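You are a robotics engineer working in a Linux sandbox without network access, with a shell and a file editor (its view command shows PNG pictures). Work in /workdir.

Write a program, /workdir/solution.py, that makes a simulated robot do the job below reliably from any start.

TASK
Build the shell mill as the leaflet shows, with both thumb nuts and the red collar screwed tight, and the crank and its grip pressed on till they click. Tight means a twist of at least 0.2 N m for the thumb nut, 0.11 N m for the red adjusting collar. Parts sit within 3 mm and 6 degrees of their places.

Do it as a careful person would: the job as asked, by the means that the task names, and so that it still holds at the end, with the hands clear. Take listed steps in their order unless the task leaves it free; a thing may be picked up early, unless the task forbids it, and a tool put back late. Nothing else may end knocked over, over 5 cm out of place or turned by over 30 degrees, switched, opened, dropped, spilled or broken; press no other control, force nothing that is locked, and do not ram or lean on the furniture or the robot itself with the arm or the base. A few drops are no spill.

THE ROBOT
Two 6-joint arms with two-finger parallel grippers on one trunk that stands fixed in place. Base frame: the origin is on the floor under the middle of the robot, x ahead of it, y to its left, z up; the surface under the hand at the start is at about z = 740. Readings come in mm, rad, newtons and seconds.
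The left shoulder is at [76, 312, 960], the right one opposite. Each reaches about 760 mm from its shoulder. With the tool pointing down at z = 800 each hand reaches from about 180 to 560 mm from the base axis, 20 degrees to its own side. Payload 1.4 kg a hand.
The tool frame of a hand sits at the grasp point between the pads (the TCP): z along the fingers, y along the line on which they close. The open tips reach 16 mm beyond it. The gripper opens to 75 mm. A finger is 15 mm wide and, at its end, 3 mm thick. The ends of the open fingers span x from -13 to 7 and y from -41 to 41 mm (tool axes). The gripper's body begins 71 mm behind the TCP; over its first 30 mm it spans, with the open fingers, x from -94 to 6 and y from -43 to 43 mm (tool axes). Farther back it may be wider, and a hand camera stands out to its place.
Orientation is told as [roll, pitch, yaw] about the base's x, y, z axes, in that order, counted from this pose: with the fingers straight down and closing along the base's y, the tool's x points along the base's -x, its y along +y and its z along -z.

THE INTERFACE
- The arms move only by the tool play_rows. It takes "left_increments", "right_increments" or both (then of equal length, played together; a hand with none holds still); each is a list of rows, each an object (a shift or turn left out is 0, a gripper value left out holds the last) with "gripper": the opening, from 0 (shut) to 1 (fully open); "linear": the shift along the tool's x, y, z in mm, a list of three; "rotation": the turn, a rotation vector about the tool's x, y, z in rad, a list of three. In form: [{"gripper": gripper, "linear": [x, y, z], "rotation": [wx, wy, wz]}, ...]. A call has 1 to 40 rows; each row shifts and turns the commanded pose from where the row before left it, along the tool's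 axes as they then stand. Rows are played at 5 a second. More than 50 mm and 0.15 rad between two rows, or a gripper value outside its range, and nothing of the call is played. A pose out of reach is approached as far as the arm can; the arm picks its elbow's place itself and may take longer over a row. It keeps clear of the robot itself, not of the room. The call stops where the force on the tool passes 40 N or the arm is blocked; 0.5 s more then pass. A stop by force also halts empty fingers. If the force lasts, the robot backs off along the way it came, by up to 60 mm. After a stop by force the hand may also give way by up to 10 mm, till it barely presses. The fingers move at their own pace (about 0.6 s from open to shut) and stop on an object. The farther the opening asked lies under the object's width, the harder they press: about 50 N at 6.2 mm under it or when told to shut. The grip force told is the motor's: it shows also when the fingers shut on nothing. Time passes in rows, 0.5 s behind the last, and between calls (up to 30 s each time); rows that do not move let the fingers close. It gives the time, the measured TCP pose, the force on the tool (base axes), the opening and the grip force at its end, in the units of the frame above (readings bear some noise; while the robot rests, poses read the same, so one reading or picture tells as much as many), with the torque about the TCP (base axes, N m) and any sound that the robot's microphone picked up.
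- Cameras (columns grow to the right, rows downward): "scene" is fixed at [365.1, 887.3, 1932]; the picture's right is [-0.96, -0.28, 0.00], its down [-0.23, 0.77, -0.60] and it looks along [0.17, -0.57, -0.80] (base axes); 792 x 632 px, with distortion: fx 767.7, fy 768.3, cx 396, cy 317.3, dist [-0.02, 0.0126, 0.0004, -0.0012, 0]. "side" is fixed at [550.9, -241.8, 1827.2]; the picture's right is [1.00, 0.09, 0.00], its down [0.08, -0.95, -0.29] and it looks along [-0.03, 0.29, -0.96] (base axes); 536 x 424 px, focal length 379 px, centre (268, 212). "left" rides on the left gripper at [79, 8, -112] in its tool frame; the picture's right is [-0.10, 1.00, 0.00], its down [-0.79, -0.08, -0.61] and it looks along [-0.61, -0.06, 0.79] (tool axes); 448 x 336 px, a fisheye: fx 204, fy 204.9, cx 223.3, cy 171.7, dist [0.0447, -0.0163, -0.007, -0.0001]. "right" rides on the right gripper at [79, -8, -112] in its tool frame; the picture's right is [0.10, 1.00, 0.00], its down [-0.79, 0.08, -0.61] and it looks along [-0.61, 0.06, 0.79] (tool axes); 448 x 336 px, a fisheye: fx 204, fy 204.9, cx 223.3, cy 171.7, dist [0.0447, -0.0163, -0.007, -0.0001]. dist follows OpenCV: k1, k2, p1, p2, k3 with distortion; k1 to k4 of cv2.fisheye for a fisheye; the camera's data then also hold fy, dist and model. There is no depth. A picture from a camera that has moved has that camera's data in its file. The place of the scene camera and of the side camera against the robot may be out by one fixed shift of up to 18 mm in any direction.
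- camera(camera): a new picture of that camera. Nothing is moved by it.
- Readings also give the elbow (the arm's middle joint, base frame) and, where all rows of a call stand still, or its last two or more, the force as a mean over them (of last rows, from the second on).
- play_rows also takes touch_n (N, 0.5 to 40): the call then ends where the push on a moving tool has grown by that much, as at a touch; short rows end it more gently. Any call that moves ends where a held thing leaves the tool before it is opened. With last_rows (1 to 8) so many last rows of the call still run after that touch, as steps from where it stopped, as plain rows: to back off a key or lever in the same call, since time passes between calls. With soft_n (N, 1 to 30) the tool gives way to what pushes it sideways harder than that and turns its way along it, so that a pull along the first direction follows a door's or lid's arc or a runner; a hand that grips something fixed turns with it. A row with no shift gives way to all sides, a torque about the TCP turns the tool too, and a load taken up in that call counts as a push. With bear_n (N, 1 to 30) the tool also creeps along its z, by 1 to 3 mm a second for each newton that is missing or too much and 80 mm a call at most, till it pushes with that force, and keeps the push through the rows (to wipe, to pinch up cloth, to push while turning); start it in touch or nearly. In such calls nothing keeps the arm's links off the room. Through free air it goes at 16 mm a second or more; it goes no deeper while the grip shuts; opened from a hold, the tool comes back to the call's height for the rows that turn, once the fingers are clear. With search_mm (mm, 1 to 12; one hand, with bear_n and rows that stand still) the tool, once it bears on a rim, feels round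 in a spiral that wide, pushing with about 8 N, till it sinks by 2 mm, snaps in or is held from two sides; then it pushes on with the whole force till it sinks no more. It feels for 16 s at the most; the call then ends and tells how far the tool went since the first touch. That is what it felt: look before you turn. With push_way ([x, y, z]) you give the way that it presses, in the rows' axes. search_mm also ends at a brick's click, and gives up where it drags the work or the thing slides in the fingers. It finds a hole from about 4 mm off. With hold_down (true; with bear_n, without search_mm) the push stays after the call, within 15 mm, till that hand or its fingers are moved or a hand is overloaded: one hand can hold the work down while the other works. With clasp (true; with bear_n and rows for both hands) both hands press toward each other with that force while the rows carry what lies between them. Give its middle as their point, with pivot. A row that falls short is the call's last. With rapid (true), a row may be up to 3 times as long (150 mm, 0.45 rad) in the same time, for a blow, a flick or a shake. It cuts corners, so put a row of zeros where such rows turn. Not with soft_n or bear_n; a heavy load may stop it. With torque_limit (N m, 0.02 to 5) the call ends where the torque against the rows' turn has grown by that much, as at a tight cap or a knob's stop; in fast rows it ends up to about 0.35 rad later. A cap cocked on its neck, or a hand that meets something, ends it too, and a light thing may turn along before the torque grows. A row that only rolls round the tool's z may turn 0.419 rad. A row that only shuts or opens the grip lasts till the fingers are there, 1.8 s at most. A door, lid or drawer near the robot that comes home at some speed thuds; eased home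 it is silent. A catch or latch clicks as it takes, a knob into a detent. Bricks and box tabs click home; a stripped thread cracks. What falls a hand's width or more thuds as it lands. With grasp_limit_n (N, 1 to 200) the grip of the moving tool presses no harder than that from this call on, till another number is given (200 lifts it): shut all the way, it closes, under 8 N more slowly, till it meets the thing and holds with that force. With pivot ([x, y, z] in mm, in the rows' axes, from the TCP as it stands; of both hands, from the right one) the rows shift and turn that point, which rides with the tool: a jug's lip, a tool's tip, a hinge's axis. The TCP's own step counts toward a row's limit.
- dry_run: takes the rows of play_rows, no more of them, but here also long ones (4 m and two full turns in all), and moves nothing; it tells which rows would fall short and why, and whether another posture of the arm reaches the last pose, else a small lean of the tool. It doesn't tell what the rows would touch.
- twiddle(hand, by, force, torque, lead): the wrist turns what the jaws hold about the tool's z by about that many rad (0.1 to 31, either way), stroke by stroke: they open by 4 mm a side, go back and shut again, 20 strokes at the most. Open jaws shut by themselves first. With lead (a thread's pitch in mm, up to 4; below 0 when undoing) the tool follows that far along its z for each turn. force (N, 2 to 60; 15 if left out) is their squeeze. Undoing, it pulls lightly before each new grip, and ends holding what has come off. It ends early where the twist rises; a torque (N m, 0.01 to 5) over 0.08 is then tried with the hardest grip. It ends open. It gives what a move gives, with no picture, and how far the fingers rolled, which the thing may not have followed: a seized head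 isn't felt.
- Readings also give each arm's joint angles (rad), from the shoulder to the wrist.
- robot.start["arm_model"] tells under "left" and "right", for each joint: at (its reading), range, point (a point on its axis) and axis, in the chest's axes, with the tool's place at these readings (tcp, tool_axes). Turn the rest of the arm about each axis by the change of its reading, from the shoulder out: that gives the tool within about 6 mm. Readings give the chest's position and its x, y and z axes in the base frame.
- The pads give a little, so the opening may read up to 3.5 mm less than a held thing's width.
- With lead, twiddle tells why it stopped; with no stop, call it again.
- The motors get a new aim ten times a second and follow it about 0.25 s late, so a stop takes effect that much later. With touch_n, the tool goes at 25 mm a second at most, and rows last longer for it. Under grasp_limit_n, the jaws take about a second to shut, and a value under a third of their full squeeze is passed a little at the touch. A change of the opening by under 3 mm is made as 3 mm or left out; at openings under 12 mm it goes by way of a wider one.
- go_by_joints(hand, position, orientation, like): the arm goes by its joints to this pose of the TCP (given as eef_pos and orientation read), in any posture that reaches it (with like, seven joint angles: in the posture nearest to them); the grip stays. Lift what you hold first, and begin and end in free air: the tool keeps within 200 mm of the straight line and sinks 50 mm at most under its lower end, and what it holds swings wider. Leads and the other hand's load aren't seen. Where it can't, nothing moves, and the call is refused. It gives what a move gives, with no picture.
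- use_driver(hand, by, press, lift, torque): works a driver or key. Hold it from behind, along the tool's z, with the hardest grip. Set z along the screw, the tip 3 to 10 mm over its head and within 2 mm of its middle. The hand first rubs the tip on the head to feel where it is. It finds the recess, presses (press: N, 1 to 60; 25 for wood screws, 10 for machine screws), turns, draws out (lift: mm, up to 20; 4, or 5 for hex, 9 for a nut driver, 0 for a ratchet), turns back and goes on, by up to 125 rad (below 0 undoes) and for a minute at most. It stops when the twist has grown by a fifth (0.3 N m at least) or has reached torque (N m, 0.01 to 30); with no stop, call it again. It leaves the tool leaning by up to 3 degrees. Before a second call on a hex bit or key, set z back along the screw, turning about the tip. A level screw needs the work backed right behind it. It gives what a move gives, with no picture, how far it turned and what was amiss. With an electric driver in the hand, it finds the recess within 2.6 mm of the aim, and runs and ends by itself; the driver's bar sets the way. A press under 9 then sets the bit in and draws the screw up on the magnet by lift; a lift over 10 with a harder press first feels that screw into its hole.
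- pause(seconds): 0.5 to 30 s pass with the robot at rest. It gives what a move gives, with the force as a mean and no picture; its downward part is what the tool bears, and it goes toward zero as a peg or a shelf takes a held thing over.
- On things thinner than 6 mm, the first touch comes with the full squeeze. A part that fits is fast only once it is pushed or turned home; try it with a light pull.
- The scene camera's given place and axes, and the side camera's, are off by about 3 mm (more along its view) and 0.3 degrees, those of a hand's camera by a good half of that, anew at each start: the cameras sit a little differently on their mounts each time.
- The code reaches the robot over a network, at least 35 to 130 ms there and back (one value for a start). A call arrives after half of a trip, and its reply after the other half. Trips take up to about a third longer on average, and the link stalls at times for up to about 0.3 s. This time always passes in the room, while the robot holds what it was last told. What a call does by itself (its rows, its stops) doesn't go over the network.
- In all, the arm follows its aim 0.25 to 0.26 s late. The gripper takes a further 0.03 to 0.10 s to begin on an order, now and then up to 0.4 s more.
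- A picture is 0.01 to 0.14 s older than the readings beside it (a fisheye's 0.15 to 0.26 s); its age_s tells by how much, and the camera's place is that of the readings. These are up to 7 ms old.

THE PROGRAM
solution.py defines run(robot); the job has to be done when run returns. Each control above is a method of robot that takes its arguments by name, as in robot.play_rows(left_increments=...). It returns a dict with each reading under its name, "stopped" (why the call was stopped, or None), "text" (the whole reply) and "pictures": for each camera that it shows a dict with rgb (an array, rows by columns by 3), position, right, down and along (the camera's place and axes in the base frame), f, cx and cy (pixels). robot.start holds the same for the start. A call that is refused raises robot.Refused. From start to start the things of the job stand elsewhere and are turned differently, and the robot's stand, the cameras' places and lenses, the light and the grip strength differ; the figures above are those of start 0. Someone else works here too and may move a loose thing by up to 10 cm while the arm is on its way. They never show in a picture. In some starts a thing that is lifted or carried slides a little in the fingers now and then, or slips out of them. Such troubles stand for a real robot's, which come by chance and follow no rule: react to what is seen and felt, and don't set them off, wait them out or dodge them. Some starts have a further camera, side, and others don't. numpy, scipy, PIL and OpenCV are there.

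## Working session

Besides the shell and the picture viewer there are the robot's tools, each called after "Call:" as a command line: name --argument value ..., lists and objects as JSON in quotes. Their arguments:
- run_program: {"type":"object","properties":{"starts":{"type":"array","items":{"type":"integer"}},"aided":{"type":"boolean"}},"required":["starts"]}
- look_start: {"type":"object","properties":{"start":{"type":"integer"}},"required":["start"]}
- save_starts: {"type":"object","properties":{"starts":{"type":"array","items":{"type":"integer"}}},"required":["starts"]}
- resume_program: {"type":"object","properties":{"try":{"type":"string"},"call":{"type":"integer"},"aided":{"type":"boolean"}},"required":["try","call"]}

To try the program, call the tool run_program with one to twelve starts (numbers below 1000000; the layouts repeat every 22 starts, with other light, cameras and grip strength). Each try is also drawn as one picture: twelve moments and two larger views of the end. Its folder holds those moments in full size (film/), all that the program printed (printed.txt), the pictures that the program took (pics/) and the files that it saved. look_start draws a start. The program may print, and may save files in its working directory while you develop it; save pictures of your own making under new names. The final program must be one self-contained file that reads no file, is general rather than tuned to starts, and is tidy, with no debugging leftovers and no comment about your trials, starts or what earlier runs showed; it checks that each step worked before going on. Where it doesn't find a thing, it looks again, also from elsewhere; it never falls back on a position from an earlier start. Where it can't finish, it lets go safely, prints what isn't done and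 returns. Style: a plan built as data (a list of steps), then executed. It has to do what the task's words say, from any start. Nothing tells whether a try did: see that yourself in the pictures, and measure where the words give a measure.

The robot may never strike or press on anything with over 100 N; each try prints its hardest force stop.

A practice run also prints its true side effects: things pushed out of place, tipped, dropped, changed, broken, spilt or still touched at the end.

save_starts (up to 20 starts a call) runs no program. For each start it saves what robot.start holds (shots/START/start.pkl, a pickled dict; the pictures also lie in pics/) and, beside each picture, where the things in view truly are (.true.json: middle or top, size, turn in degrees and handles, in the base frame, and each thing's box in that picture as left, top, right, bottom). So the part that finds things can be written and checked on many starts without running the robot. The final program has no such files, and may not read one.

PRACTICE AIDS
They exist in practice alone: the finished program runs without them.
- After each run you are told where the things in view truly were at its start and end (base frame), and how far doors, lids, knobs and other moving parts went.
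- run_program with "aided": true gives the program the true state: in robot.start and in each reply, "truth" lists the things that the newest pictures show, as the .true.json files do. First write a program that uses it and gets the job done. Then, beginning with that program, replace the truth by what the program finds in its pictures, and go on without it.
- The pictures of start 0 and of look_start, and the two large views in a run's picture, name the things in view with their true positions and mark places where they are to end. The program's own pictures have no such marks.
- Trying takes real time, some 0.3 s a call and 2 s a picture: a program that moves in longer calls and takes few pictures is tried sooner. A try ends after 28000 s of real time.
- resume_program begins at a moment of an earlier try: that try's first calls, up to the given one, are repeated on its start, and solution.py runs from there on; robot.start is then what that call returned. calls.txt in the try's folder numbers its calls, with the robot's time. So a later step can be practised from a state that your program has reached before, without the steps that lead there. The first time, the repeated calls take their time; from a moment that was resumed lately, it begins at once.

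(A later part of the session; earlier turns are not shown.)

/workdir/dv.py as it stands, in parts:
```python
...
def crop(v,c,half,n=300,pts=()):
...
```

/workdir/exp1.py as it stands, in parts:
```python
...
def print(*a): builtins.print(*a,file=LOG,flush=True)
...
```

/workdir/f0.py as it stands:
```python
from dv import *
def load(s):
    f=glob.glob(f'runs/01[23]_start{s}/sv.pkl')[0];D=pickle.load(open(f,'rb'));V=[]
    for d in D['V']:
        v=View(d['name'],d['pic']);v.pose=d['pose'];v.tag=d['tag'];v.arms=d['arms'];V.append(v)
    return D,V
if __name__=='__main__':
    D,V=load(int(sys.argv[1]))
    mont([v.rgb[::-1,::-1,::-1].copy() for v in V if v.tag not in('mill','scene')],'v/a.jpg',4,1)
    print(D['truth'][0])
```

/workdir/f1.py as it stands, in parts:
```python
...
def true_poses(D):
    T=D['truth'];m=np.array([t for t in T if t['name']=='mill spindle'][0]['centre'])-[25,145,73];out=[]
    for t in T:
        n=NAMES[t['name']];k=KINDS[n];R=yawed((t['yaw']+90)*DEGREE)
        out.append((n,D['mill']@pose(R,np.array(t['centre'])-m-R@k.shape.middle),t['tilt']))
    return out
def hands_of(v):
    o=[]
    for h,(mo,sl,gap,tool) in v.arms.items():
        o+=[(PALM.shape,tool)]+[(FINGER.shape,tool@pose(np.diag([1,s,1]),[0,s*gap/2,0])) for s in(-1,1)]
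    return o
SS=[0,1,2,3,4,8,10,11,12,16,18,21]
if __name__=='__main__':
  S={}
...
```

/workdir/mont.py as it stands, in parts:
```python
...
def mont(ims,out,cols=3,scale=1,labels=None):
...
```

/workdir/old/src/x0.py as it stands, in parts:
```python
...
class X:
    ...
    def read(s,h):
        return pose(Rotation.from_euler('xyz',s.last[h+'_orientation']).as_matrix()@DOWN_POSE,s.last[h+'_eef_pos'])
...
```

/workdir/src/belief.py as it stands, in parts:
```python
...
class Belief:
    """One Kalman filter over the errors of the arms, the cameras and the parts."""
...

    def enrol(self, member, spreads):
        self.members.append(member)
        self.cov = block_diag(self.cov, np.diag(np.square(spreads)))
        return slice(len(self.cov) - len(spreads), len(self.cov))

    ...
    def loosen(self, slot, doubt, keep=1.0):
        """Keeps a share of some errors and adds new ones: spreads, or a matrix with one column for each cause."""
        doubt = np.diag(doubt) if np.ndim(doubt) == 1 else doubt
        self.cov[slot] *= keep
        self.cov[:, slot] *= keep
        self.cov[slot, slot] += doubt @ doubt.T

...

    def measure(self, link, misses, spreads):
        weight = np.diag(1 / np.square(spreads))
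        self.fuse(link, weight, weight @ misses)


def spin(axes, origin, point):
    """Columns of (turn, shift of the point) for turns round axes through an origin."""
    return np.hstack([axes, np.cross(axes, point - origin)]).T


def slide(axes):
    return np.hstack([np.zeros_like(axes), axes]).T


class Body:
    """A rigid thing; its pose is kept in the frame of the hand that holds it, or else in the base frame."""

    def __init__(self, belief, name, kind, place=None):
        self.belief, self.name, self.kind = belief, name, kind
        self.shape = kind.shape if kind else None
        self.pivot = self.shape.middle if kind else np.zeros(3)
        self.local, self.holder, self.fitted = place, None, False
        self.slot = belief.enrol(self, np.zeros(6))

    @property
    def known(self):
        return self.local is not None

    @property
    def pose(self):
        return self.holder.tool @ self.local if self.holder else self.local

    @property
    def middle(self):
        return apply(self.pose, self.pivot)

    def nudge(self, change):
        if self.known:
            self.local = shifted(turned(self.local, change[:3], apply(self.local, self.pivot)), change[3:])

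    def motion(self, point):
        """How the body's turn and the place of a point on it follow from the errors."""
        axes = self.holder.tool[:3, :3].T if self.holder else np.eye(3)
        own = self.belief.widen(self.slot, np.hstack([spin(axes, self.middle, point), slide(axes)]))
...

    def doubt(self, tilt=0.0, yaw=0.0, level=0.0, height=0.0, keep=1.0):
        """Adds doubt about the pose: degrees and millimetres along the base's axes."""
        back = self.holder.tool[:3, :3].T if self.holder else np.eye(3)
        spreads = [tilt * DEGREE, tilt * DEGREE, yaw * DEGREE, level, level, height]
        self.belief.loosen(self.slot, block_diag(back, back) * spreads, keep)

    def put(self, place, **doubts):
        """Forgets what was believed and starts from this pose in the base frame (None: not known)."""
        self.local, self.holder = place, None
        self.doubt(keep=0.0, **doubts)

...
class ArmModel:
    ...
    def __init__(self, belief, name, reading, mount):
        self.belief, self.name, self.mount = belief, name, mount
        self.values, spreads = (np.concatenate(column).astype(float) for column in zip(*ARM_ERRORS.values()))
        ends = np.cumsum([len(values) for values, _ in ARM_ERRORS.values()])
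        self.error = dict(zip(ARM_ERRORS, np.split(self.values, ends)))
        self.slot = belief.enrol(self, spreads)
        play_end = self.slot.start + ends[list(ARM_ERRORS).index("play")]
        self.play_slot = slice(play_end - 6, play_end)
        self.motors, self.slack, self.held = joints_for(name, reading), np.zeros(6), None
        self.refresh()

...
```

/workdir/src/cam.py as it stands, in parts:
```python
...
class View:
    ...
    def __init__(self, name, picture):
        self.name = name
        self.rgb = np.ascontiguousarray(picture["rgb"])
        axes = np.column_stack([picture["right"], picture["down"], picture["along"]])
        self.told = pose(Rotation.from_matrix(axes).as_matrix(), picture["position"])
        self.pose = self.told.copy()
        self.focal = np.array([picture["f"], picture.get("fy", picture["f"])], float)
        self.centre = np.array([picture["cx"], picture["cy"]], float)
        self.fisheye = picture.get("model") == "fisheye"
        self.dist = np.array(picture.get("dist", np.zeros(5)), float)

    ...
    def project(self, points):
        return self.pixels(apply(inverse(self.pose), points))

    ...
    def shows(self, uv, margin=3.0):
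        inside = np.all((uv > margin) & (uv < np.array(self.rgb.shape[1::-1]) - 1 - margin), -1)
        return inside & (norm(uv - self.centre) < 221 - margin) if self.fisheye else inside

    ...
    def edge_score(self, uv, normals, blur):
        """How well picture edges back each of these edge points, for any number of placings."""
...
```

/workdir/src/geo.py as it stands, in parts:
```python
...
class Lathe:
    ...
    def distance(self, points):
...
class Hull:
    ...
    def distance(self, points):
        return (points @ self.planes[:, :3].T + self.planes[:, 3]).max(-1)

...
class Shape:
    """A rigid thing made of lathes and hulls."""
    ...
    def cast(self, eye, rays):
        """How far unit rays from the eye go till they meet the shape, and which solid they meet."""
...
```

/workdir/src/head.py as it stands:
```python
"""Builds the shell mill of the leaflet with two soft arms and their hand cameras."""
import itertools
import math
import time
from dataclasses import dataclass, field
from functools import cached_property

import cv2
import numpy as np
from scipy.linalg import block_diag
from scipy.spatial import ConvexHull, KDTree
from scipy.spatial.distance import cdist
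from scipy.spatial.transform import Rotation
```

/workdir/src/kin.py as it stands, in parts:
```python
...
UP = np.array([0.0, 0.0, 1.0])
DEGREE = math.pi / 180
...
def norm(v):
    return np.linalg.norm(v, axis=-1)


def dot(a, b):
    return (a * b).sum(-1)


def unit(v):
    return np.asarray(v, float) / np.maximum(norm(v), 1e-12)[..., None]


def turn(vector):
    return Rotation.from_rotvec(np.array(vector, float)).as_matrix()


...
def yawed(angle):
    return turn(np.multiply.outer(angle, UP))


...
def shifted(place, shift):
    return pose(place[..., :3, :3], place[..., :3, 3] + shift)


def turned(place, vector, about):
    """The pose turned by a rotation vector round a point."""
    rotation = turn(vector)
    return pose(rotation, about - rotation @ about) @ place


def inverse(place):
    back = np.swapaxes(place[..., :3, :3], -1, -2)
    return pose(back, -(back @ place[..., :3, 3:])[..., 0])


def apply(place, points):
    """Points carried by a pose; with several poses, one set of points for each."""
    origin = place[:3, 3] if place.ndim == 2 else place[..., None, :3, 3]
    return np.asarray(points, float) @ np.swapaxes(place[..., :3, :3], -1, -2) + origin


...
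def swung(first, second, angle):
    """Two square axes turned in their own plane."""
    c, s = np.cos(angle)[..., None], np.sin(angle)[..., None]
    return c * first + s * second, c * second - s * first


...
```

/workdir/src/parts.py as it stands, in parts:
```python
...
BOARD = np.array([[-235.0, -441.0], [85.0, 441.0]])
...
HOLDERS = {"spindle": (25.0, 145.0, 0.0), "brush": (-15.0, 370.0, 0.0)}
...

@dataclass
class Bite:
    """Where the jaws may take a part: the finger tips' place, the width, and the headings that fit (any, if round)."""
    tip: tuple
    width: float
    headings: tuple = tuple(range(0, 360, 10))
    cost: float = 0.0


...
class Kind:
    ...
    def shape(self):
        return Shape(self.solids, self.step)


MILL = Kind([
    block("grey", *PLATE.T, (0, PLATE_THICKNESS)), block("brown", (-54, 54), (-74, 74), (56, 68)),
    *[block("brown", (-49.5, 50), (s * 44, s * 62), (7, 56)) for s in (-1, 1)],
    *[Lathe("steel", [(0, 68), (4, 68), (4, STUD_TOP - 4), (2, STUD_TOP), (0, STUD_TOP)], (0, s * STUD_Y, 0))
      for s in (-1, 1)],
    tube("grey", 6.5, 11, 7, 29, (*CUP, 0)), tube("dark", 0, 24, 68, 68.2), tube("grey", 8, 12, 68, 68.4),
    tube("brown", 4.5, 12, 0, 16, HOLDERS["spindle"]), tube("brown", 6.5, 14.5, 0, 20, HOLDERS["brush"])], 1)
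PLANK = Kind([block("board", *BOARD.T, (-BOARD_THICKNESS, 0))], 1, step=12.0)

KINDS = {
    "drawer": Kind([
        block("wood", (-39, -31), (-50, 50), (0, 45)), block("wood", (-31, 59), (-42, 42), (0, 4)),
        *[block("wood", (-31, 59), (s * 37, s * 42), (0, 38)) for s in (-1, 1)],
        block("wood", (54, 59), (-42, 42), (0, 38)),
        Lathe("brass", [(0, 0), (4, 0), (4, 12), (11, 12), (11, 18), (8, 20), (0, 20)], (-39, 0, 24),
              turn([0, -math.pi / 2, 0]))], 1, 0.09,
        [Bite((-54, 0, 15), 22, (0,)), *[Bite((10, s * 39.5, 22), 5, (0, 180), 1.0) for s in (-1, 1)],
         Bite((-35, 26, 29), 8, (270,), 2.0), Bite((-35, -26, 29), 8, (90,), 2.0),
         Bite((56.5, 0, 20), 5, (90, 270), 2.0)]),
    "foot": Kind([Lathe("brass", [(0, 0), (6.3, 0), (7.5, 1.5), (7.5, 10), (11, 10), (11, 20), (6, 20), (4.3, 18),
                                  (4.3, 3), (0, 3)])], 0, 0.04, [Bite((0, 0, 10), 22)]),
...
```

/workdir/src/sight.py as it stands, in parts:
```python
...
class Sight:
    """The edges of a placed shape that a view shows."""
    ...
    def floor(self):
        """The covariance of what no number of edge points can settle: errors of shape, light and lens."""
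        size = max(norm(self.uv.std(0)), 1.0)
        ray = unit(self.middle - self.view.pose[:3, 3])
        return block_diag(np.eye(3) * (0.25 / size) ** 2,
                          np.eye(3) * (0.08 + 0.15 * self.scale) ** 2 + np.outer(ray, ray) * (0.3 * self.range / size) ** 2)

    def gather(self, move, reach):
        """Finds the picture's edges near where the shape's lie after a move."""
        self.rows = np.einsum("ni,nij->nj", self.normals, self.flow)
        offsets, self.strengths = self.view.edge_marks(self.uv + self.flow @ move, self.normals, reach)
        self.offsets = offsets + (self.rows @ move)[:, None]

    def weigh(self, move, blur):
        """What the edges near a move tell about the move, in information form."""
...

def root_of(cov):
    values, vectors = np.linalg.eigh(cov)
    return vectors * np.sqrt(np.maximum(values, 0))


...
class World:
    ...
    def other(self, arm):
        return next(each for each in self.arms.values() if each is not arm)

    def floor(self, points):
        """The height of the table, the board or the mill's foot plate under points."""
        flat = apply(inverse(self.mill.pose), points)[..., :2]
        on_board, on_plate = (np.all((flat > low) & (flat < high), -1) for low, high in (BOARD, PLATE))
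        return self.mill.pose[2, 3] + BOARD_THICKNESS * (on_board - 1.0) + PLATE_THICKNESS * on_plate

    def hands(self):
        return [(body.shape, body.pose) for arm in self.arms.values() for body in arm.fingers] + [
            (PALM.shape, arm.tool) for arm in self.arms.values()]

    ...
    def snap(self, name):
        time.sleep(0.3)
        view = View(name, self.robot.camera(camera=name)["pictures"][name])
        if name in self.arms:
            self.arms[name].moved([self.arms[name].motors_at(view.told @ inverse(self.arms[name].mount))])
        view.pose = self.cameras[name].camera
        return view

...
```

View /workdir/v/a.jpg

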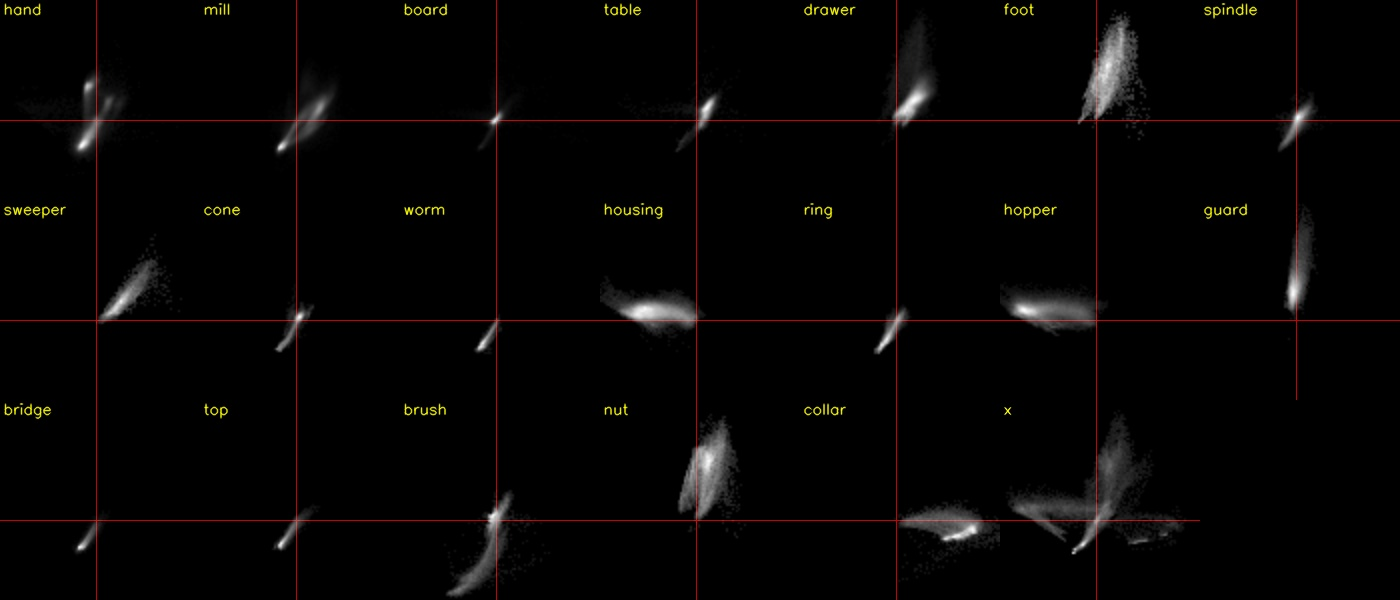

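```bash
cd /workdir && cat > src/find.py <<'E'


# ---------------------------------------------------------------- finding loose parts

# Mean and spread of log(red / green), log(blue / green) and log(green), counted from the board's colour.
PAINTS = {
    "board": ((0.0, 0.0, 0.0), (0.04, 0.045, 0.18)),
    "table": ((0.13, -0.13, -0.28), (0.05, 0.08, 0.18)),
    "wood": ((0.18, -0.2, -0.45), (0.09, 0.11, 0.45)),
    "steel": ((-0.05, 0.12, -0.4), (0.11, 0.18, 0.5)),
    "grey": ((-0.16, 0.31, -0.3), (0.07, 0.09, 0.35)),
    "white": ((-0.16, 0.28, 0.35), (0.08, 0.1, 0.3)),
    "brass": ((0.14, -0.72, -0.45), (0.12, 0.24, 0.5)),
    "yellow": ((-0.01, -0.5, 0.05), (0.06, 0.2, 0.3)),
    "orange": ((0.45, -0.36, -0.35), (0.12, 0.16, 0.4)),
    "red": ((0.8, 0.12, -0.8), (0.2, 0.12, 0.4)),
    "green": ((-0.68, -0.1, -0.7), (0.25, 0.09, 0.45)),
    "blue": ((-0.35, 0.65, -0.8), (0.15, 0.2, 0.4)),
}
BENCH = np.array([[-272.0, -560.0], [176.0, 560.0]])
COMPASS = np.array([swung(swung(*np.eye(3)[:2], 2.39996 * k)[0], UP, math.asin(k / 60))[0] for k in np.arange(-59.5, 60)])
EDGE_SAMPLES, PAINT_SAMPLES = 44, 16


def lattice(low, high, step):
    """Points of a level grid, as an array of rows by columns by 3."""
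    x, y = np.meshgrid(*(np.arange(a, b + 0.1, step) for a, b in zip(low, high)), indexing="ij")
    return np.stack([x, y, 0 * x], -1)


def sample(image, uv, layer=()):
    rows, columns = image.shape[-2:]
    return image[(*layer, *(np.clip(uv[..., k] + 0.5, 0, end - 1).astype(np.int32) for k, end in ((1, rows), (0, columns))))]


@cache
def aspects(shape):
    """For each direction of the compass: points on edges, points a little along these, and painted points."""
    points, paints, count = [], [], np.arange(300)
    for direction in COMPASS:
        eye = shape.middle + 300 * direction
        edges, ways = shape.edges(eye, 1.5)
        disc = swung(*np.linalg.svd(direction[None])[2][1:], 2.39996 * count)[0] * np.sqrt(count / 300)[:, None]
        rays = unit(shape.middle + shape.radius * disc - eye)
        depth, solid = shape.cast(eye, rays)
        hits = np.flatnonzero(np.isfinite(depth))
        hits = hits[np.linspace(0, len(hits) - 1, PAINT_SAMPLES).astype(int)]
        pick = np.linspace(0, len(edges) - 1, EDGE_SAMPLES).astype(int)
        points.append(np.vstack([edges[pick], edges[pick] + ways[pick], eye + rays[hits] * depth[hits, None]]))
        paints.append([list(PAINTS).index(shape.solids[index].paint) for index in solid[hits]])
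    return np.array(points, np.float32), np.array(paints)


class Chart:
    """A view with the odds of each paint at each pixel, and the pixels that nothing known covers."""

    def __init__(self, world, view):
        self.view, eye = view, view.pose[:3, 3]
        pixels = lattice((0, 0), np.array(view.rgb.shape[:2]) - 1, 2)[..., 1::-1] + 0.5
        self.rays = view.rays(pixels) @ view.pose[:3, :3].T
        self.open = view.shows(pixels)
        for shape, place in view.hands + [(thing.shape, thing.pose) for thing in world.things]:
            self.cover(shape, place)
        shades = np.log(cv2.GaussianBlur(view.rgb.astype(np.float32), (0, 0), 0.7) + 12)
        uv = view.project(apply(world.mill.pose, lattice(*BOARD, 20).reshape(-1, 3)))
        uv = uv[sample(self.free, uv)]
        if len(uv):
            shades -= np.median(sample(shades.transpose(2, 0, 1), uv, [slice(None)]), 1)
        tints = shades @ np.array([[1, 0, 0], [-1, -1, 1], [0, 1, 0]], np.float32)
        odds = np.array([np.exp(-0.5 * (((tints - np.float32(mean)) / np.float32(spread)) ** 2).sum(-1)) / math.prod(spread)
                         for mean, spread in PAINTS.values()])
        self.paints = (255 * odds / (odds + 0.5 * (odds[0] + odds[1]) + 4)).astype(np.uint8)
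        self.busy = np.clip(np.sqrt(sum(dot(g, g) for g in view.gradient)) / 20 - 0.3, 0, 1)

    def cover(self, shape, place):
        eye = apply(inverse(place), self.view.pose[:3, 3])
        self.open[self.open] = np.isinf(shape.cast(eye, self.rays[self.open] @ place[:3, :3])[0])
        self.free = cv2.erode(self.open.repeat(2, 0).repeat(2, 1).astype(np.uint8), np.ones((5, 5))) > 0


class Finder:
    """Finds loose parts in several views by their paint and their edges."""

    def __init__(self, world, views):
        self.world, self.charts = world, [Chart(world, view) for view in views]
        self.grid = apply(world.mill.pose, lattice(*BENCH, 4))
        self.grid[..., 2] = world.floor(self.grid) + 12
        self.pixels = [view.project(self.grid) for view in views]

    def spots(self, shape, count=3):
        """The places on the bench that look most like a shape, each with the charts that show it best."""
        paint, size = list(PAINTS).index(shape.solids[0].paint), shape.radius / 10
        seen = np.array([sample(chart.free, uv) * (300 / norm(self.grid - chart.view.pose[:3, 3])) ** 4
                         for chart, uv in zip(self.charts, self.pixels)])
        signs = np.array([[sample(chart.paints[paint], uv) / 255, sample(chart.busy, uv)]
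                          for chart, uv in zip(self.charts, self.pixels)])
        painted, busy = (signs * seen[:, None]).sum(0) / (seen.sum(0) + 0.3)
        heat = (cv2.GaussianBlur(painted, (0, 0), size) + 0.02) * cv2.GaussianBlur(busy, (0, 0), size)
        for _ in range(count):
            spot = self.grid.reshape(-1, 3)[heat.argmax()]
            near = norm(self.grid - spot) < max(shape.radius, 25)
            heat[near] = 0
            yield spot, [self.charts[index] for index in np.argsort(-seen[:, near].sum(1))[:3]]

    def lay(self, shape, rest, numbers):
        """Poses on the bench for rows of x, y, yaw and a tilt that counts only across a step."""
        places = pose(yawed(numbers[:, 2]) @ rest, numbers[:, :3] * [1, 1, 0]) @ pose(position=-shape.middle)
        skin = shape.skin[::1 + len(shape.skin) // 70]
        points = apply(places, skin)
        heights = self.world.floor(points)
        slope = ((heights.mean(1, keepdims=True) - heights)[..., None] * points).mean(1).round(3) * [1, 1, 0]
        downhill = np.sign(slope) * (abs(slope) == abs(slope).max(1, keepdims=True))
        rotations = turn(np.cross(UP, downhill) * numbers[:, 3:]) @ places[:, :3, :3]
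        places = pose(rotations, numbers[:, :3] * [1, 1, 0]) @ pose(position=-shape.middle)
        points = apply(places, skin)
        return shifted(places, UP * (self.world.floor(points) - points[..., 2]).max(1, keepdims=True))

    @staticmethod
    def score(shape, places, charts, blur):
        """How well the charts back each of these poses."""
        (points, paints), sums, counts = aspects(shape), 0.0, 0.3
        for chart in charts:
            view = chart.view
            aspect = ((apply(inverse(places), [view.pose[:3, 3]])[:, 0] - shape.middle) @ COMPASS.T).argmax(1)
            local = (inverse(view.pose) @ places).astype(np.float32)
            uv = view.pixels(points[aspect] @ local[:, :3, :3].transpose(0, 2, 1) + local[:, None, :3, 3])
            edges, ahead, painted = np.split(uv, [EDGE_SAMPLES, 2 * EDGE_SAMPLES], 1)
            signs = (view.edge_score(edges, (ahead - edges)[..., ::-1] * [1, -1], blur),
                     sample(chart.paints, painted, [paints[aspect]]) / 255)
            free = sample(chart.free, edges), sample(chart.free, painted)
            sums = sums + np.array([(sign * shown).mean(1) for sign, shown in zip(signs, free)])
            counts = counts + np.array([shown.mean(1) for shown in free])
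        edges, paint = sums / counts
        return (edges + 0.02 * blur) * (paint + 0.5)

    def search(self, kind, rest, spot, charts):
        """The best pose near a spot for a part that lies on one of its sides, and its score."""
        random, shape = self.world.random, kind.shape
        numbers = random.normal([*spot[:2], 0, 0.2], [2 + 0.25 * shape.radius] * 2 + [9, 0.3], (int(12 * shape.radius), 4))
        for blur in (5.0, 5.0, 2.5, 2.5, 1.2, 1.2):
            places = self.lay(shape, rest, numbers)
            scores = self.score(shape, places, charts, blur)
            best = numbers[np.argsort(-scores)[:16]]
            steps = random.normal(size=(100, 4)) * [1, 1, 1.5 / shape.radius, 2 / shape.radius] * blur * 0.7
            numbers = np.vstack([best, best[(random.random(100) ** 2 * 16).astype(int)] + steps])
        return scores.max(), places[scores.argmax()]
E
python3 - <<'E'
import re
p='/workdir/src/head.py';s=open(p).read().replace('import cached_property','import cache, cached_property');open(p,'w').write(s)
p='/workdir/src/parts.py';s=open(p).read()
s=s.replace('''        return Shape(self.solids, self.step)

''','''        return Shape(self.solids, self.step)

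    @cached_property
    def likenesses(self):
        """The turns that leave the part as it is."""
        count = self.repeats or 24
        return pose(yawed(2 * math.pi * np.arange(count) / count))

    @cached_property
    def rests(self):
        """The attitudes in which the part lies still on a level top, the upright one first."""
        planes, centre = ConvexHull(self.shape.skin).equations, self.shape.skin.mean(0)
        depths = planes[:, :3] @ centre + planes[:, 3]
        feet = centre - depths[:, None] * planes[:, :3]
        steady = (feet @ planes[:, :3].T + planes[:, 3]).max(1) < 1e-3
        downs = [-UP]
        for down in planes[steady, :3][np.argsort(-depths[steady])]:
            if (self.likenesses[:, :3, :3] @ down @ np.transpose(downs)).max() < 0.8:
                downs.append(down)
        return [turn([0, math.acos(np.clip(-z, -1, 1)), 0]) @ yawed(-math.atan2(y + 0.0, x + 0.0) * (self.repeats > 0))
                for x, y, z in downs]

''')
open(p,'w').write(s)
E
cat > f2.py <<'E'
from f1 import *
import time
class W(World):
    def __init__(s,D):
        s.belief=Belief();s.random=np.random.default_rng(0);s.mill=Body(s.belief,'base',MILL,D['mill'])
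        s.parts={n:Body(s.belief,n,KINDS[n.split()[-1]]) for n in [k for k in KINDS if k!='nut']+['left nut','right nut']}
        for n in HOLDERS: s.parts[n].put(D['mill']@pose(position=HOLDERS[n]))
def setup(s):
    D,V=load(s);V=[v for v in V if v.tag not in('mill','scene')]
    for v in V: v.hands=hands_of(v)
    return D,V,W(D)
if __name__=='__main__':
  t=time.time()
  for n,k in KINDS.items(): aspects(k.shape);print(n,[(-r[2]).round(1).tolist() for r in k.rests])
  print(time.time()-t)
  for s in map(int,sys.argv[1:]):
    D,V,w=setup(s);t=time.time();F=Finder(w,V);print('init',time.time()-t);P=true_poses(D)
    for n,k in KINDS.items():
        if n in HOLDERS: continue
        o=[];t=time.time()
        for spot,ch in F.spots(k.shape,4):
            r=[F.search(k,rest,spot,ch) for rest in k.rests];b=max(r,key=lambda a:a[0])[1]
            d=[(norm(apply(b,k.shape.middle)-apply(p,KINDS[m].shape.middle)),m,tl) for m,p,tl in P];d=min(d)
            o.append(f"{d[1] if d[0]<45 else '?'}{'(%.0f t%d/%d)'%(d[0],d[2],math.acos(min(b[2,2],1))/DEGREE) if d[1]==n else ''} "+'/'.join('%.0f'%(100*a[0]) for a in r))
        print(n,'%.1fs'%(time.time()-t),' | '.join(o))
E
export OMP_NUM_THREADS=1 OPENBLAS_NUM_THREADS=1; python3 f2.py 1 16
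```

```text
drawer [[-0.0, -0.0, -1.0], [0.1, -0.0, 1.0], [0.1, -1.0, -0.0], [0.1, 1.0, -0.0], [1.0, -0.0, -0.0], [-0.9, -0.4, -0.0], [-0.9, 0.4, -0.0]]
foot [[-0.0, -0.0, -1.0], [0.0, -0.0, 1.0], [0.9, -0.0, -0.4]]
spindle [[-0.0, -0.0, -1.0], [1.0, -0.0, 0.0], [0.0, -0.0, 1.0]]
sweeper [[-0.0, -0.0, -1.0], [0.0, -0.0, 1.0], [1.0, 0.3, -0.0], [0.0, 1.0, -0.0]]
cone [[-0.0, -0.0, -1.0], [0.0, -0.0, 1.0], [0.9, -0.0, 0.4]]
worm [[-0.0, -0.0, -1.0], [1.0, -0.0, -0.0], [0.0, -0.0, 1.0]]
housing [[-0.0, -0.0, -1.0], [0.0, -0.0, 1.0], [1.0, 0.3, -0.0]]
ring [[-0.0, -0.0, -1.0], [0.0, -0.0, 1.0], [0.9, -0.0, -0.5]]
hopper [[-0.0, -0.0, -1.0], [0.0, -0.0, 1.0], [-0.8, -0.4, -0.5], [0.8, -0.3, -0.5]]
guard [[-0.0, -0.0, -1.0], [0.0, -0.0, 1.0], [-0.9, 0.4, -0.0]]
bridge [[-0.0, -0.0, -1.0], [-1.0, 0.0, -0.0], [0.0, -0.0, 1.0], [0.6, -0.1, 0.8]]
top [[-0.0, -0.0, -1.0], [0.0, -0.0, 1.0], [1.0, -0.0, -0.3]]
nut [[-0.0, -0.0, -1.0], [0.0, -0.0, 1.0], [1.0, -0.0, -0.0]]
collar [[-0.0, -0.0, -1.0], [0.0, -0.0, 1.0], [1.0, -0.0, -0.0]]
crank [[-0.0, -0.0, -1.0], [-1.0, -0.0, -0.0], [1.0, -0.0, -0.0], [0.0, 0.0, 1.0]]
grip [[-0.0, -0.0, -1.0], [1.0, -0.0, -0.2], [0.0, -0.0, 1.0], [0.7, -0.0, 0.7]]
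brush [[-0.0, -0.0, -1.0], [1.0, -0.0, -0.0], [0.0, -0.0, 1.0]]
1.9367973804473877
init 1.2708029747009277
drawer 1.9s drawer(2 t0/0) 46/36/16/16/19/12/15 | drawer(25 t0/0) 27/23/16/14/15/12/12 | ? 13/16/17/16/21/25/25 | ? 15/14/16/15/16/21/20
foot 0.5s guard 24/25/26 | foot(0 t0/3) 60/54/54 | nut 46/45/50 | nut 42/38/43
sweeper 0.5s sweeper(1 t0/0) 49/42/24/14 | ? 15/12/19/16 | ? 12/13/16/15 | ? 10/10/13/17
cone 0.4s bridge 28/26/27 | ring 28/41/30 | ? 23/15/17 | ring 24/40/30
worm 0.4s ? 41/32/38 | worm(2 t90/89) 35/51/40 | bridge 57/33/49 | ? 21/27/19
housing 0.7s housing(1 t0/2) 72/46/21 | hopper 22/27/23 | hopper 26/19/14 | housing(1 t0/179) 40/42/20
ring 0.5s ring(2 t0/2) 54/43/41 | ring(2 t0/0) 55/43/38 | bridge 20/17/25 | ? 9/11/23
hopper 0.9s housing 19/31/15/16 | hopper(2 t0/0) 65/29/26/29 | hopper(2 t0/0) 46/30/23/17 | housing 16/20/18/19
guard 0.5s guard(1 t0/0) 76/42/22 | guard(1 t0/0) 69/47/23 | nut 10/11/9 | foot 26/25/21
bridge 0.9s ? 24/22/23/25 | ? 30/31/30/34 | ? 20/15/18/16 | ring 13/27/22/12
top 0.4s ? 33/38/32 | ? 22/24/31 | worm 29/33/38 | ? 20/25/27
nut 0.4s guard 22/25/24 | nut(1 t0/0) 78/52/33 | foot 29/34/27 | nut(1 t18/20) 61/45/38
collar 0.4s collar(0 t0/0) 80/53/28 | collar(1 t0/0) 80/53/28 | collar(1 t0/0) 84/53/20 | collar(1 t0/0) 78/54/28
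crank 0.7s ? 24/26/25/21 | ? 36/35/39/25 | ring 22/25/24/13 | bridge 43/33/26/48
grip 0.5s sweeper 17/15/14/14 | ? 20/21/23/29 | guard 21/22/19/20 | ? 17/18/13/13
init 1.2421486377716064
drawer 1.7s drawer(1 t0/0) 41/36/15/15/15/14/17 | drawer(22 t0/0) 30/24/18/17/15/15/16 | ?(108 t0/175) 14/17/12/13/12/12/10 | drawer(21 t0/179) 29/33/17/19/19/13/17
foot 0.7s foot(1 t0/0) 60/52/49 | guard 21/19/16 | nut 41/46/46 | ? 18/14/16
sweeper 0.6s sweeper(1 t0/0) 48/45/23/20 | ? 13/14/20/23 | ? 19/14/17/23 | ? 15/9/16/23
cone 0.4s ? 25/23/22 | ? 17/19/40 | bridge 27/29/29 | ? 19/17/20
worm 0.4s ? 26/30/29 | ?(142 t0/0) 39/33/37 | top 47/29/43 | ? 21/18/23
housing 0.7s housing(0 t0/0) 66/38/18 | hopper 27/20/15 | hopper 23/20/19 | housing(0 t0/0) 36/34/10
ring 0.5s ? 20/17/30 | bridge 24/19/17 | bridge 20/16/20 | ring(1 t0/0) 53/38/25
hopper 0.8s housing 14/29/16/16 | hopper(1 t0/0) 65/27/21/19 | hopper(2 t0/0) 41/22/16/19 | ? 24/15/17/17
guard 0.4s guard(1 t0/0) 70/50/20 | nut 9/9/10 | nut 35/28/29 | foot 18/20/10
bridge 0.9s ? 25/28/25/29 | ? 19/20/24/22 | ? 19/21/19/17 | ? 22/32/31/28
top 0.4s top(1 t0/0) 64/25/28 | ? 33/32/35 | ? 16/17/28 | ? 20/23/19
nut 0.4s foot 31/34/32 | guard 15/17/16 | nut(1 t0/0) 71/46/33 | ? 17/17/19
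collar 0.4s collar(1 t0/0) 82/61/38 | collar(1 t0/0) 82/60/39 | collar(1 t0/0) 84/60/30 | collar(1 t0/0) 81/61/39
crank 0.7s ? 35/23/22/22 | bridge 40/24/25/36 | ? 34/20/24/20 | ? 28/31/28/29
grip 0.5s ? 28/26/23/29 | ? 18/16/18/25 | ? 20/26/15/25 | ? 20/26/17/26
```

```bash
cd /workdir && cat > f3.py <<'E'
from f2 import *
D,V,w=setup(int(sys.argv[1]));F=Finder(w,V);self=F
seen=np.array([sample(c.free,uv)*(300/norm(F.grid-c.view.pose[:3,3]))**4 for c,uv in zip(F.charts,F.pixels)])
def avg(f): return (np.array([sample(f(c),uv) for c,uv in zip(F.charts,F.pixels)])*seen).sum(0)/(seen.sum(0)+.3)
ims=[np.stack([avg(lambda c:c.view.rgb[...,k]) for k in(2,1,0)],-1).astype('u1')]
for a in [seen.sum(0)*40,avg(lambda c:c.busy*255)]+[avg(lambda c:c.paints[list(PAINTS).index(p)]) for p in('grey','steel','wood')]: ims.append(cv2.cvtColor(a.clip(0,255).astype('u1'),cv2.COLOR_GRAY2BGR))
mont([i[::-1,::-1].copy() for i in ims],'v/a.jpg',2,2.5)
E
rm -f v/a.jpg; python3 f3.py 1
```

```text
(no output)
```

View /workdir/v/a.jpg

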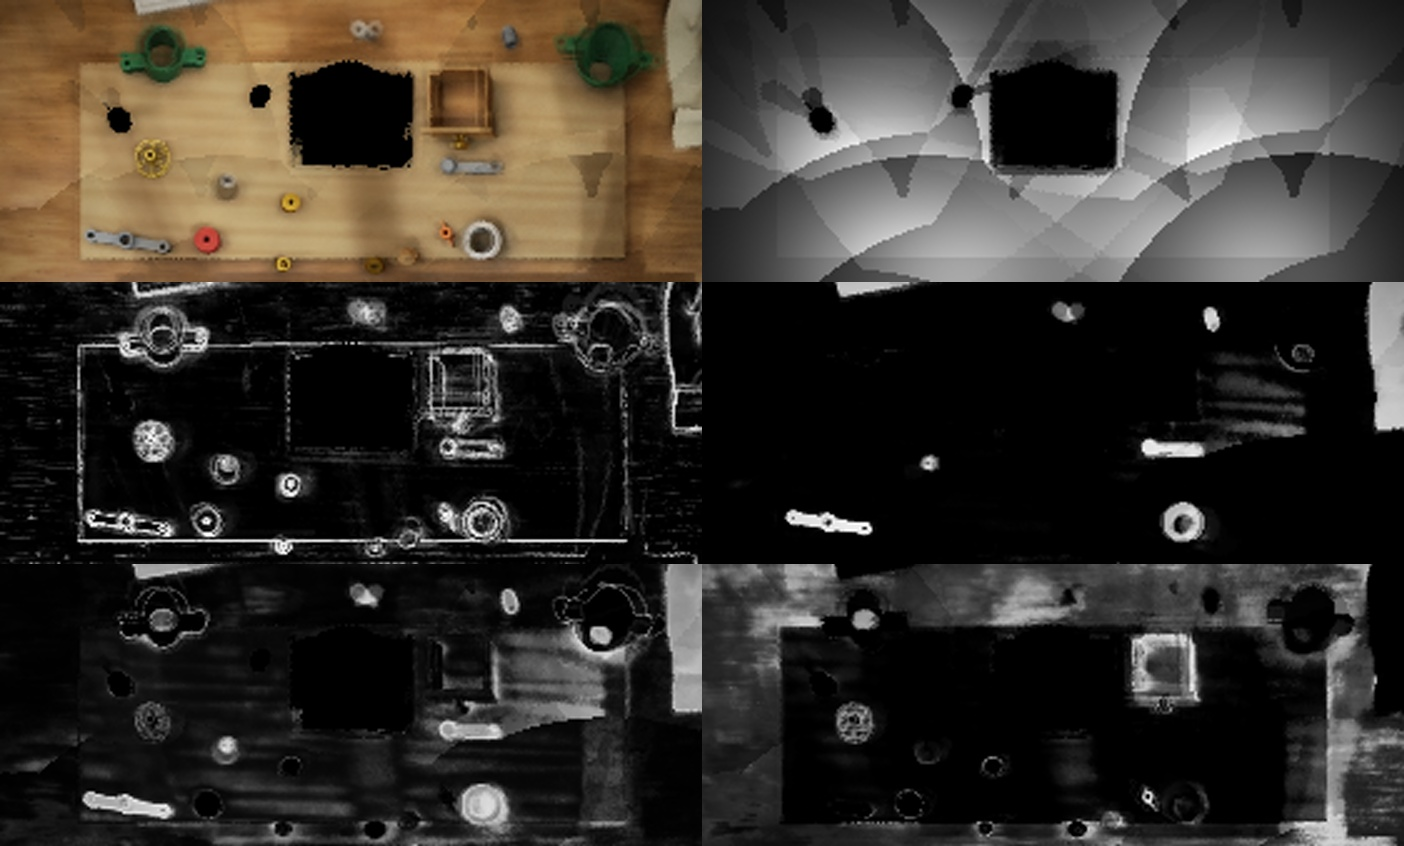

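```bash
cd /workdir && python3 - <<'E'
p='/workdir/src/find.py';s=open(p).read()
s=s.replace('''        self.busy = np.clip(np.sqrt(sum(dot(g, g) for g in view.gradient)) / 20 - 0.3, 0, 1)
''','''        angle, strength = view.edges
        strength = np.clip(strength / 20 - 0.3, 0, 1) * self.free
        total, *aligned = (cv2.GaussianBlur(strength * part, (0, 0), 5) for part in (1, np.cos(2 * angle), np.sin(2 * angle)))
        self.busy = total - np.hypot(*aligned)
''')
s=s.replace('''        heat = (cv2.GaussianBlur(painted, (0, 0), size) + 0.02) * cv2.GaussianBlur(busy, (0, 0), size)
''','''        heat = cv2.GaussianBlur((painted + 0.03) * busy, (0, 0), size, borderType=cv2.BORDER_CONSTANT)
''').replace("near = norm(self.grid - spot) < max(shape.radius, 25)","near = norm(self.grid - spot) < 0.7 * shape.radius + 16")
s+='''
    def on_step(self, shape, place):
        outline = apply(place, shape.middle + (shape.skin - shape.middle) * (1 + 3 / shape.radius))
        return np.ptp(self.world.floor(outline)) > 1

    def offer(self, kind):
        """The likeliest pose of a part of this kind, its doubts, and its score."""
        tries = [(*self.search(kind, rest, spot, charts), charts)
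                 for spot, charts in self.spots(kind.shape) for rest in kind.rests + kind.rests[:1]]
        offers = []
        for _, place, charts in sorted(tries, key=lambda each: -each[0])[:4]:
            doubts = dict(tilt=6.0, height=1.5) if self.on_step(kind.shape, place) else dict(tilt=0.3, height=0.2)
            place, support = refine([chart.view for chart in charts], kind.shape, place, self.world.things,
                                    spreads(yaw=6.0, level=3.0, **doubts))
            score = (self.score(kind.shape, place[None], charts, 1.2)[0] + support) / 2
            offers.append(Offer(score * (0.93 + 0.07 * place[2, 2]), place, doubts))
        return max(offers, key=lambda offer: offer.score)

    def find(self, bodies, least=0.33):
        """Places the bodies that the views show, the surest first."""
        offers, waiting = {}, list(bodies)
        while waiting:
            offers.update({kind: self.offer(kind) for kind in dict.fromkeys(b.kind for b in waiting) if kind not in offers})
            body = max(waiting, key=lambda body: offers[body.kind].score + 0.002 * body.shape.radius)
            offer = offers.pop(body.kind)
            if offer.score < 0.5:
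                offer = max(offer, self.offer(body.kind), key=lambda offer: offer.score)
            waiting.remove(body)
            body.score = offer.score  #DEV
            if offer.score > least:
                body.put(offer.place, level=1.5, yaw=120 / body.shape.radius, **offer.doubts)
                for chart in self.charts:
                    chart.cover(body.shape, body.pose)
                offers = {kind: other for kind, other in offers.items()
                          if body.shape.distance(apply(inverse(body.pose) @ other.place, kind.shape.skin)).min() > 6}
'''
s=s.replace('''class Chart:''','''@dataclass
class Offer:
    score: float
    place: np.ndarray
    doubts: dict


class Chart:''')
open(p,'w').write(s)

p='/workdir/src/cam.py';s=open(p).read()
s=s.replace('''    @cached_property
    def edge_maps(self):
        """For each blur and each of eight directions: how near a matching edge is, less the local clutter."""
        gx, gy = self.gradient
        xx, yy, xy = (gx * gx).sum(-1), (gy * gy).sum(-1), (gx * gy).sum(-1)
        angle, strength = 0.5 * np.arctan2(2 * xy, xx - yy), np.sqrt(xx + yy)
''','''    @property
    def edges(self):
        """The direction and the strength of the colour's change at each pixel."""
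        gx, gy = self.gradient
        xx, yy, xy = (np.einsum("ijk,ijk->ij", a, b) for a, b in ((gx, gx), (gy, gy), (gx, gy)))
        return 0.5 * np.arctan2(2 * xy, xx - yy), np.sqrt(xx + yy)

    @cached_property
    def edge_maps(self):
        """For each blur and each of eight directions: how near a matching edge is, less the local clutter."""
        angle, strength = self.edges
''').replace("self.pose = self.told.copy()","self.pose, self.hands, self.sights = self.told.copy(), [], {}")
open(p,'w').write(s)

p='/workdir/src/belief.py';s=open(p).read()
s=s.replace('''    def doubt(self, tilt=0.0, yaw=0.0, level=0.0, height=0.0, keep=1.0):
        """Adds doubt about the pose: degrees and millimetres along the base's axes."""
        back = self.holder.tool[:3, :3].T if self.holder else np.eye(3)
        spreads = [tilt * DEGREE, tilt * DEGREE, yaw * DEGREE, level, level, height]
        self.belief.loosen(self.slot, block_diag(back, back) * spreads, keep)
''','''    def doubt(self, keep=1.0, **doubts):
        """Adds doubt about the pose of a body at rest, which tilts about its origin."""
        causes = np.hstack([spin(np.eye(3), self.pose[:3, 3], self.middle), slide(np.eye(3))]) if self.known else np.eye(6)
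        self.belief.loosen(self.slot, causes * spreads(**doubts), keep)
''').replace('''class Body:''','''def spreads(tilt=0.0, yaw=0.0, level=0.0, height=0.0):
    """Doubts in degrees and millimetres, as spreads of a turn and a shift."""
    return np.array([tilt * DEGREE, tilt * DEGREE, yaw * DEGREE, level, level, height])


class Body:''')
s=s.replace("def enrol(self, member, spreads)","def enrol(self, member, doubt)").replace("np.diag(np.square(spreads)))\n        return slice(len(self.cov) - len(spreads)","np.diag(np.square(doubt)))\n        return slice(len(self.cov) - len(doubt)")
s=s.replace("def measure(self, link, misses, spreads):\n        weight = np.diag(1 / np.square(spreads))","def measure(self, link, misses, doubt):\n        weight = np.diag(1 / np.square(doubt))")
s=s.replace("self.values, spreads = (","self.values, doubt = (").replace("belief.enrol(self, spreads)","belief.enrol(self, doubt)")
open(p,'w').write(s)

p='/workdir/src/sight.py';s=open(p).read()
s=s.replace('''def root_of(cov):''','''def refine(views, shape, place, things, doubt):
    """Fits a shape's pose to views whose cameras are taken as right; gives the pose and its support."""
    blockers, cov, support = [(thing.shape, thing.pose) for thing in things], np.diag(doubt ** 2), 0.0
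    for blurs in ((1.8, 1.4, 1.1), (1.1, 0.8, 0.7, 0.7)):
        sights = [sight for view in views if len((sight := Sight(view, shape, place, blockers + view.hands)).uv) > 7]
        if not sights:
            break
        move = np.zeros(6)
        for sight in sights:
            sight.gather(move, 4.0)
        for blur in blurs:
            weight, pull = (sum(terms) for terms in zip(*(sight.weigh(move, blur) for sight in sights)))
            move = cov @ np.linalg.solve(np.eye(6) + weight @ cov, pull)
        place = shifted(turned(place, move[:3], sights[0].middle), move[3:])
        support = np.average([sight.support for sight in sights], weights=[len(sight.uv) for sight in sights])
    return place, support


def root_of(cov):''').replace("        view.pose = self.cameras[name].camera\n        return view","        view.pose, view.hands = self.cameras[name].camera, self.hands()\n        return view")
open(p,'w').write(s)
E
cat > f4.py <<'E'
from f2 import *
R={}
for s in map(int,sys.argv[1:]):
    D,V,w=setup(s);t=time.time();F=Finder(w,V);P=true_poses(D)
    F.find([b for b in w.parts.values() if not b.known]);o=[]
    for n,b in w.parts.items():
        if n in HOLDERS: continue
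        n=n.split()[-1];x=f'{n[:4]}{b.score*100:.0f}'
        if b.known:
            tl=math.acos(np.clip(b.pose[2,2],-1,1))/DEGREE
            d=min([(norm(b.middle-apply(p,b.shape.middle)),t_) for m,p,t_ in P if m==n],default=None)
            if d is None: x+=f'(t{tl:.0f})' if tl>2 else ''
            elif d[0]>2.5 or abs(tl-d[1])>3: x+=f'(d{d[0]:.0f} t{tl:.0f}/{d[1]})'
        else: x+='(LOST)'
        o.append(x)
    print(s,'%.0fs'%(time.time()-t),*o,flush=True)
    pickle.dump({n:b.local for n,b in w.parts.items()},open(f'v/found{s}.pkl','wb'))
E
cat > f4.sh <<'E'
export OMP_NUM_THREADS=1 OPENBLAS_NUM_THREADS=1; python3 f4.py 0 1 2 3 4 8 > /tmp/a 2>&1 & python3 f4.py 10 11 12 16 18 21 > /tmp/b 2>&1; wait; cat /tmp/a /tmp/b
E
sh f4.sh
```

```text
0 15s draw50 foot72 swee52 cone67 worm67 hous80 ring56 hopp66 guar73 brid62 top68 coll80 cran65 grip53 nut79 nut71
1 16s draw51 foot63(d1 t5/0) swee56 cone74 worm41(d229 t0/90) hous76 ring59 hopp64 guar73 brid70 top36(d229 t72/0) coll86 cran66 grip51 nut80 nut66
2 13s draw55 foot65 swee60 cone71 worm62 hous74 ring62 hopp63 guar62 brid71 top73 coll80 cran74 grip42(t42) nut78 nut65
3 13s draw60 foot54 swee57 cone67 worm63 hous72 ring56 hopp68 guar70 brid72 top64 coll74 cran58(t3) grip68 nut68 nut76
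4 14s draw57(d3 t0/0) foot71 swee59 cone49 worm70 hous72 ring63 hopp61 guar73 brid69 top66 coll86 cran73 grip57 nut80 nut69
8 15s draw50 foot63 swee51 cone38(d405 t18/0) worm49 hous59 ring51 hopp60 guar75 brid66 top62(d403 t0/0) coll72 cran53 grip49 nut77 nut58
10 20s draw48 foot66 swee43(d1 t6/0) cone26(LOST) worm53 hous72 ring33(LOST) hopp65 guar75 brid47(d163 t47/0) top72 coll73 cran35 grip36 nut64 nut57
11 17s draw49 foot57 swee53 cone52 worm57 hous73 ring60 hopp69 guar71 brid76 top75 coll82 cran63 grip33(LOST) nut78 nut66
12 17s draw47 foot68 swee37 cone29(LOST) worm58 hous76 ring25(LOST) hopp62(d3 t1/0) guar77 brid43(d176 t49/0) top67 coll76 cran37 grip54 nut77 nut74
16 15s draw50 foot60 swee51 cone61 worm49 hous66 ring53 hopp59 guar68 brid63(d3 t5/0) top61 coll80 cran63 grip34(t91) nut76 nut27(LOST)
18 15s draw58 foot30(LOST) swee47 cone59(d712 t99/0) worm25(LOST) hous75 ring51 hopp65 guar75 brid70 top61 coll82 cran62 grip51 nut78 nut74
21 15s draw51(d3 t1/0) foot50 swee54 cone39(d267 t112/0) worm50 hous75 ring23(LOST) hopp54 guar70 brid60 top62 coll77 cran36 grip48 nut78 nut68(d1 t4/0)
```

```bash
cd /workdir && cat > f5.py <<'E'
from f2 import *
ims=[];lb=[]
for a in sys.argv[1:]:
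    s,ns=a.split(':');D,V,w=setup(int(s));F=Finder(w,V);P=true_poses(D);G=pickle.load(open(f'v/found{s}.pkl','rb'))
    for n in ns.split(','):
      k=KINDS[n];c=[(t,p) for m,p,t in P if m==n];t,p=max(c,key=lambda a:a[0]) if c else (0,G[n]);c=apply(p,k.shape.middle)
      ch=sorted(F.charts,key=lambda h:-float(sample(h.free,h.view.project(c)))/norm(c-h.view.pose[:3,3]))[:3]
      r=[F.search(k,rest,c,ch) for rest in k.rests];b=max(r,key=lambda a:a[0])[1]
      print(s,n,t,apply(inverse(D['mill']),c).round(),'search',np.array([a[0] for a in r]),'true',F.score(k.shape,p[None],ch,1.2),'spots',[int(norm((q-c)[:2])) for q,_ in F.spots(k.shape,6)])
      for h in ch: ims.append(crop(h.view,c,k.shape.radius*1.6,150,[Sight(h.view,k.shape,b).points]));lb.append(f'{s} {n}')
mont(ims,'v/a.jpg',9,1,lb)
E
rm -f v/a.jpg; python3 f5.py 1:worm,top 8:cone,top 10:cone,ring,bridge 12:cone,ring,bridge,sweeper 16:nut 18:foot,cone,worm 21:cone,ring
```

```text
1 worm 90 [ 118. -252.    2.] search [0.35 0.5  0.4 ] true [0.29] spots [4, 225, 686, 739, 645, 207]
1 top 0 [123. -24.   2.] search [0.53 0.2  0.21] true [0.35] spots [251, 228, 497, 296, 545, 321]
8 cone 0 [-220.  196.   12.] search [0.51 0.24 0.2 ] true [0.5] spots [401, 536, 183, 0, 308, 521]
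8 top 0 [ 98. -51.   2.] search [0.49 0.24 0.43] true [0.41] spots [402, 9, 303, 317, 424, 400]
10 cone 17 [ 17. 456.   8.] search [0.37 0.29 0.34] true [0.28] spots [205, 229, 158, 206, 320, 383]
10 ring 0 [-196. -292.   13.] search [0.49 0.32 0.24] true [0.44] spots [697, 762, 538, 571, 609, 663]
10 bridge 0 [-50. 260.  10.] search [0.69 0.31 0.47 0.3 ] true [0.63] spots [213, 238, 220, 253, 2, 287]
12 cone 0 [-101.  200.   12.] search [0.6  0.27 0.28] true [0.55] spots [262, 124, 295, 285, 80, 271]
12 ring 0 [-206. -305.   13.] search [0.47 0.3  0.38] true [0.42] spots [598, 755, 531, 694, 570, 589]
12 bridge 0 [-50. 260.  10.] search [0.67 0.32 0.5  0.31] true [0.64] spots [225, 225, 203, 259, 181, 4]
12 sweeper 90 [ 102. -174.    0.] search [0.3  0.3  0.35 0.23] true [0.26] spots [2, 123, 130, 56, 406, 150]
16 nut 90 [-249.   60.    4.] search [0.24 0.24 0.22] true [0.16] spots [322, 234, 109, 432, 4, 443]
18 foot 77 [-254.  152.    1.] search [0.27 0.33 0.28] true [0.17] spots [195, 200, 98, 6, 423, 113]
18 cone 0 [-104.  434.   12.] search [0.41 0.22 0.28] true [0.37] spots [712, 182, 598, 125, 235, 220]
18 worm 0 [-249. -263.    3.] search [0.66 0.45 0.72] true [0.6] spots [1, 552, 189, 615, 506, 477]
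21 cone 0 [-97. 198.  12.] search [0.65 0.26 0.3 ] true [0.59] spots [260, 264, 265, 569, 230, 347]
21 ring 22 [-240. -312.   12.] search [0.47 0.3  0.43] true [0.11] spots [701, 274, 642, 100, 736, 783]
```

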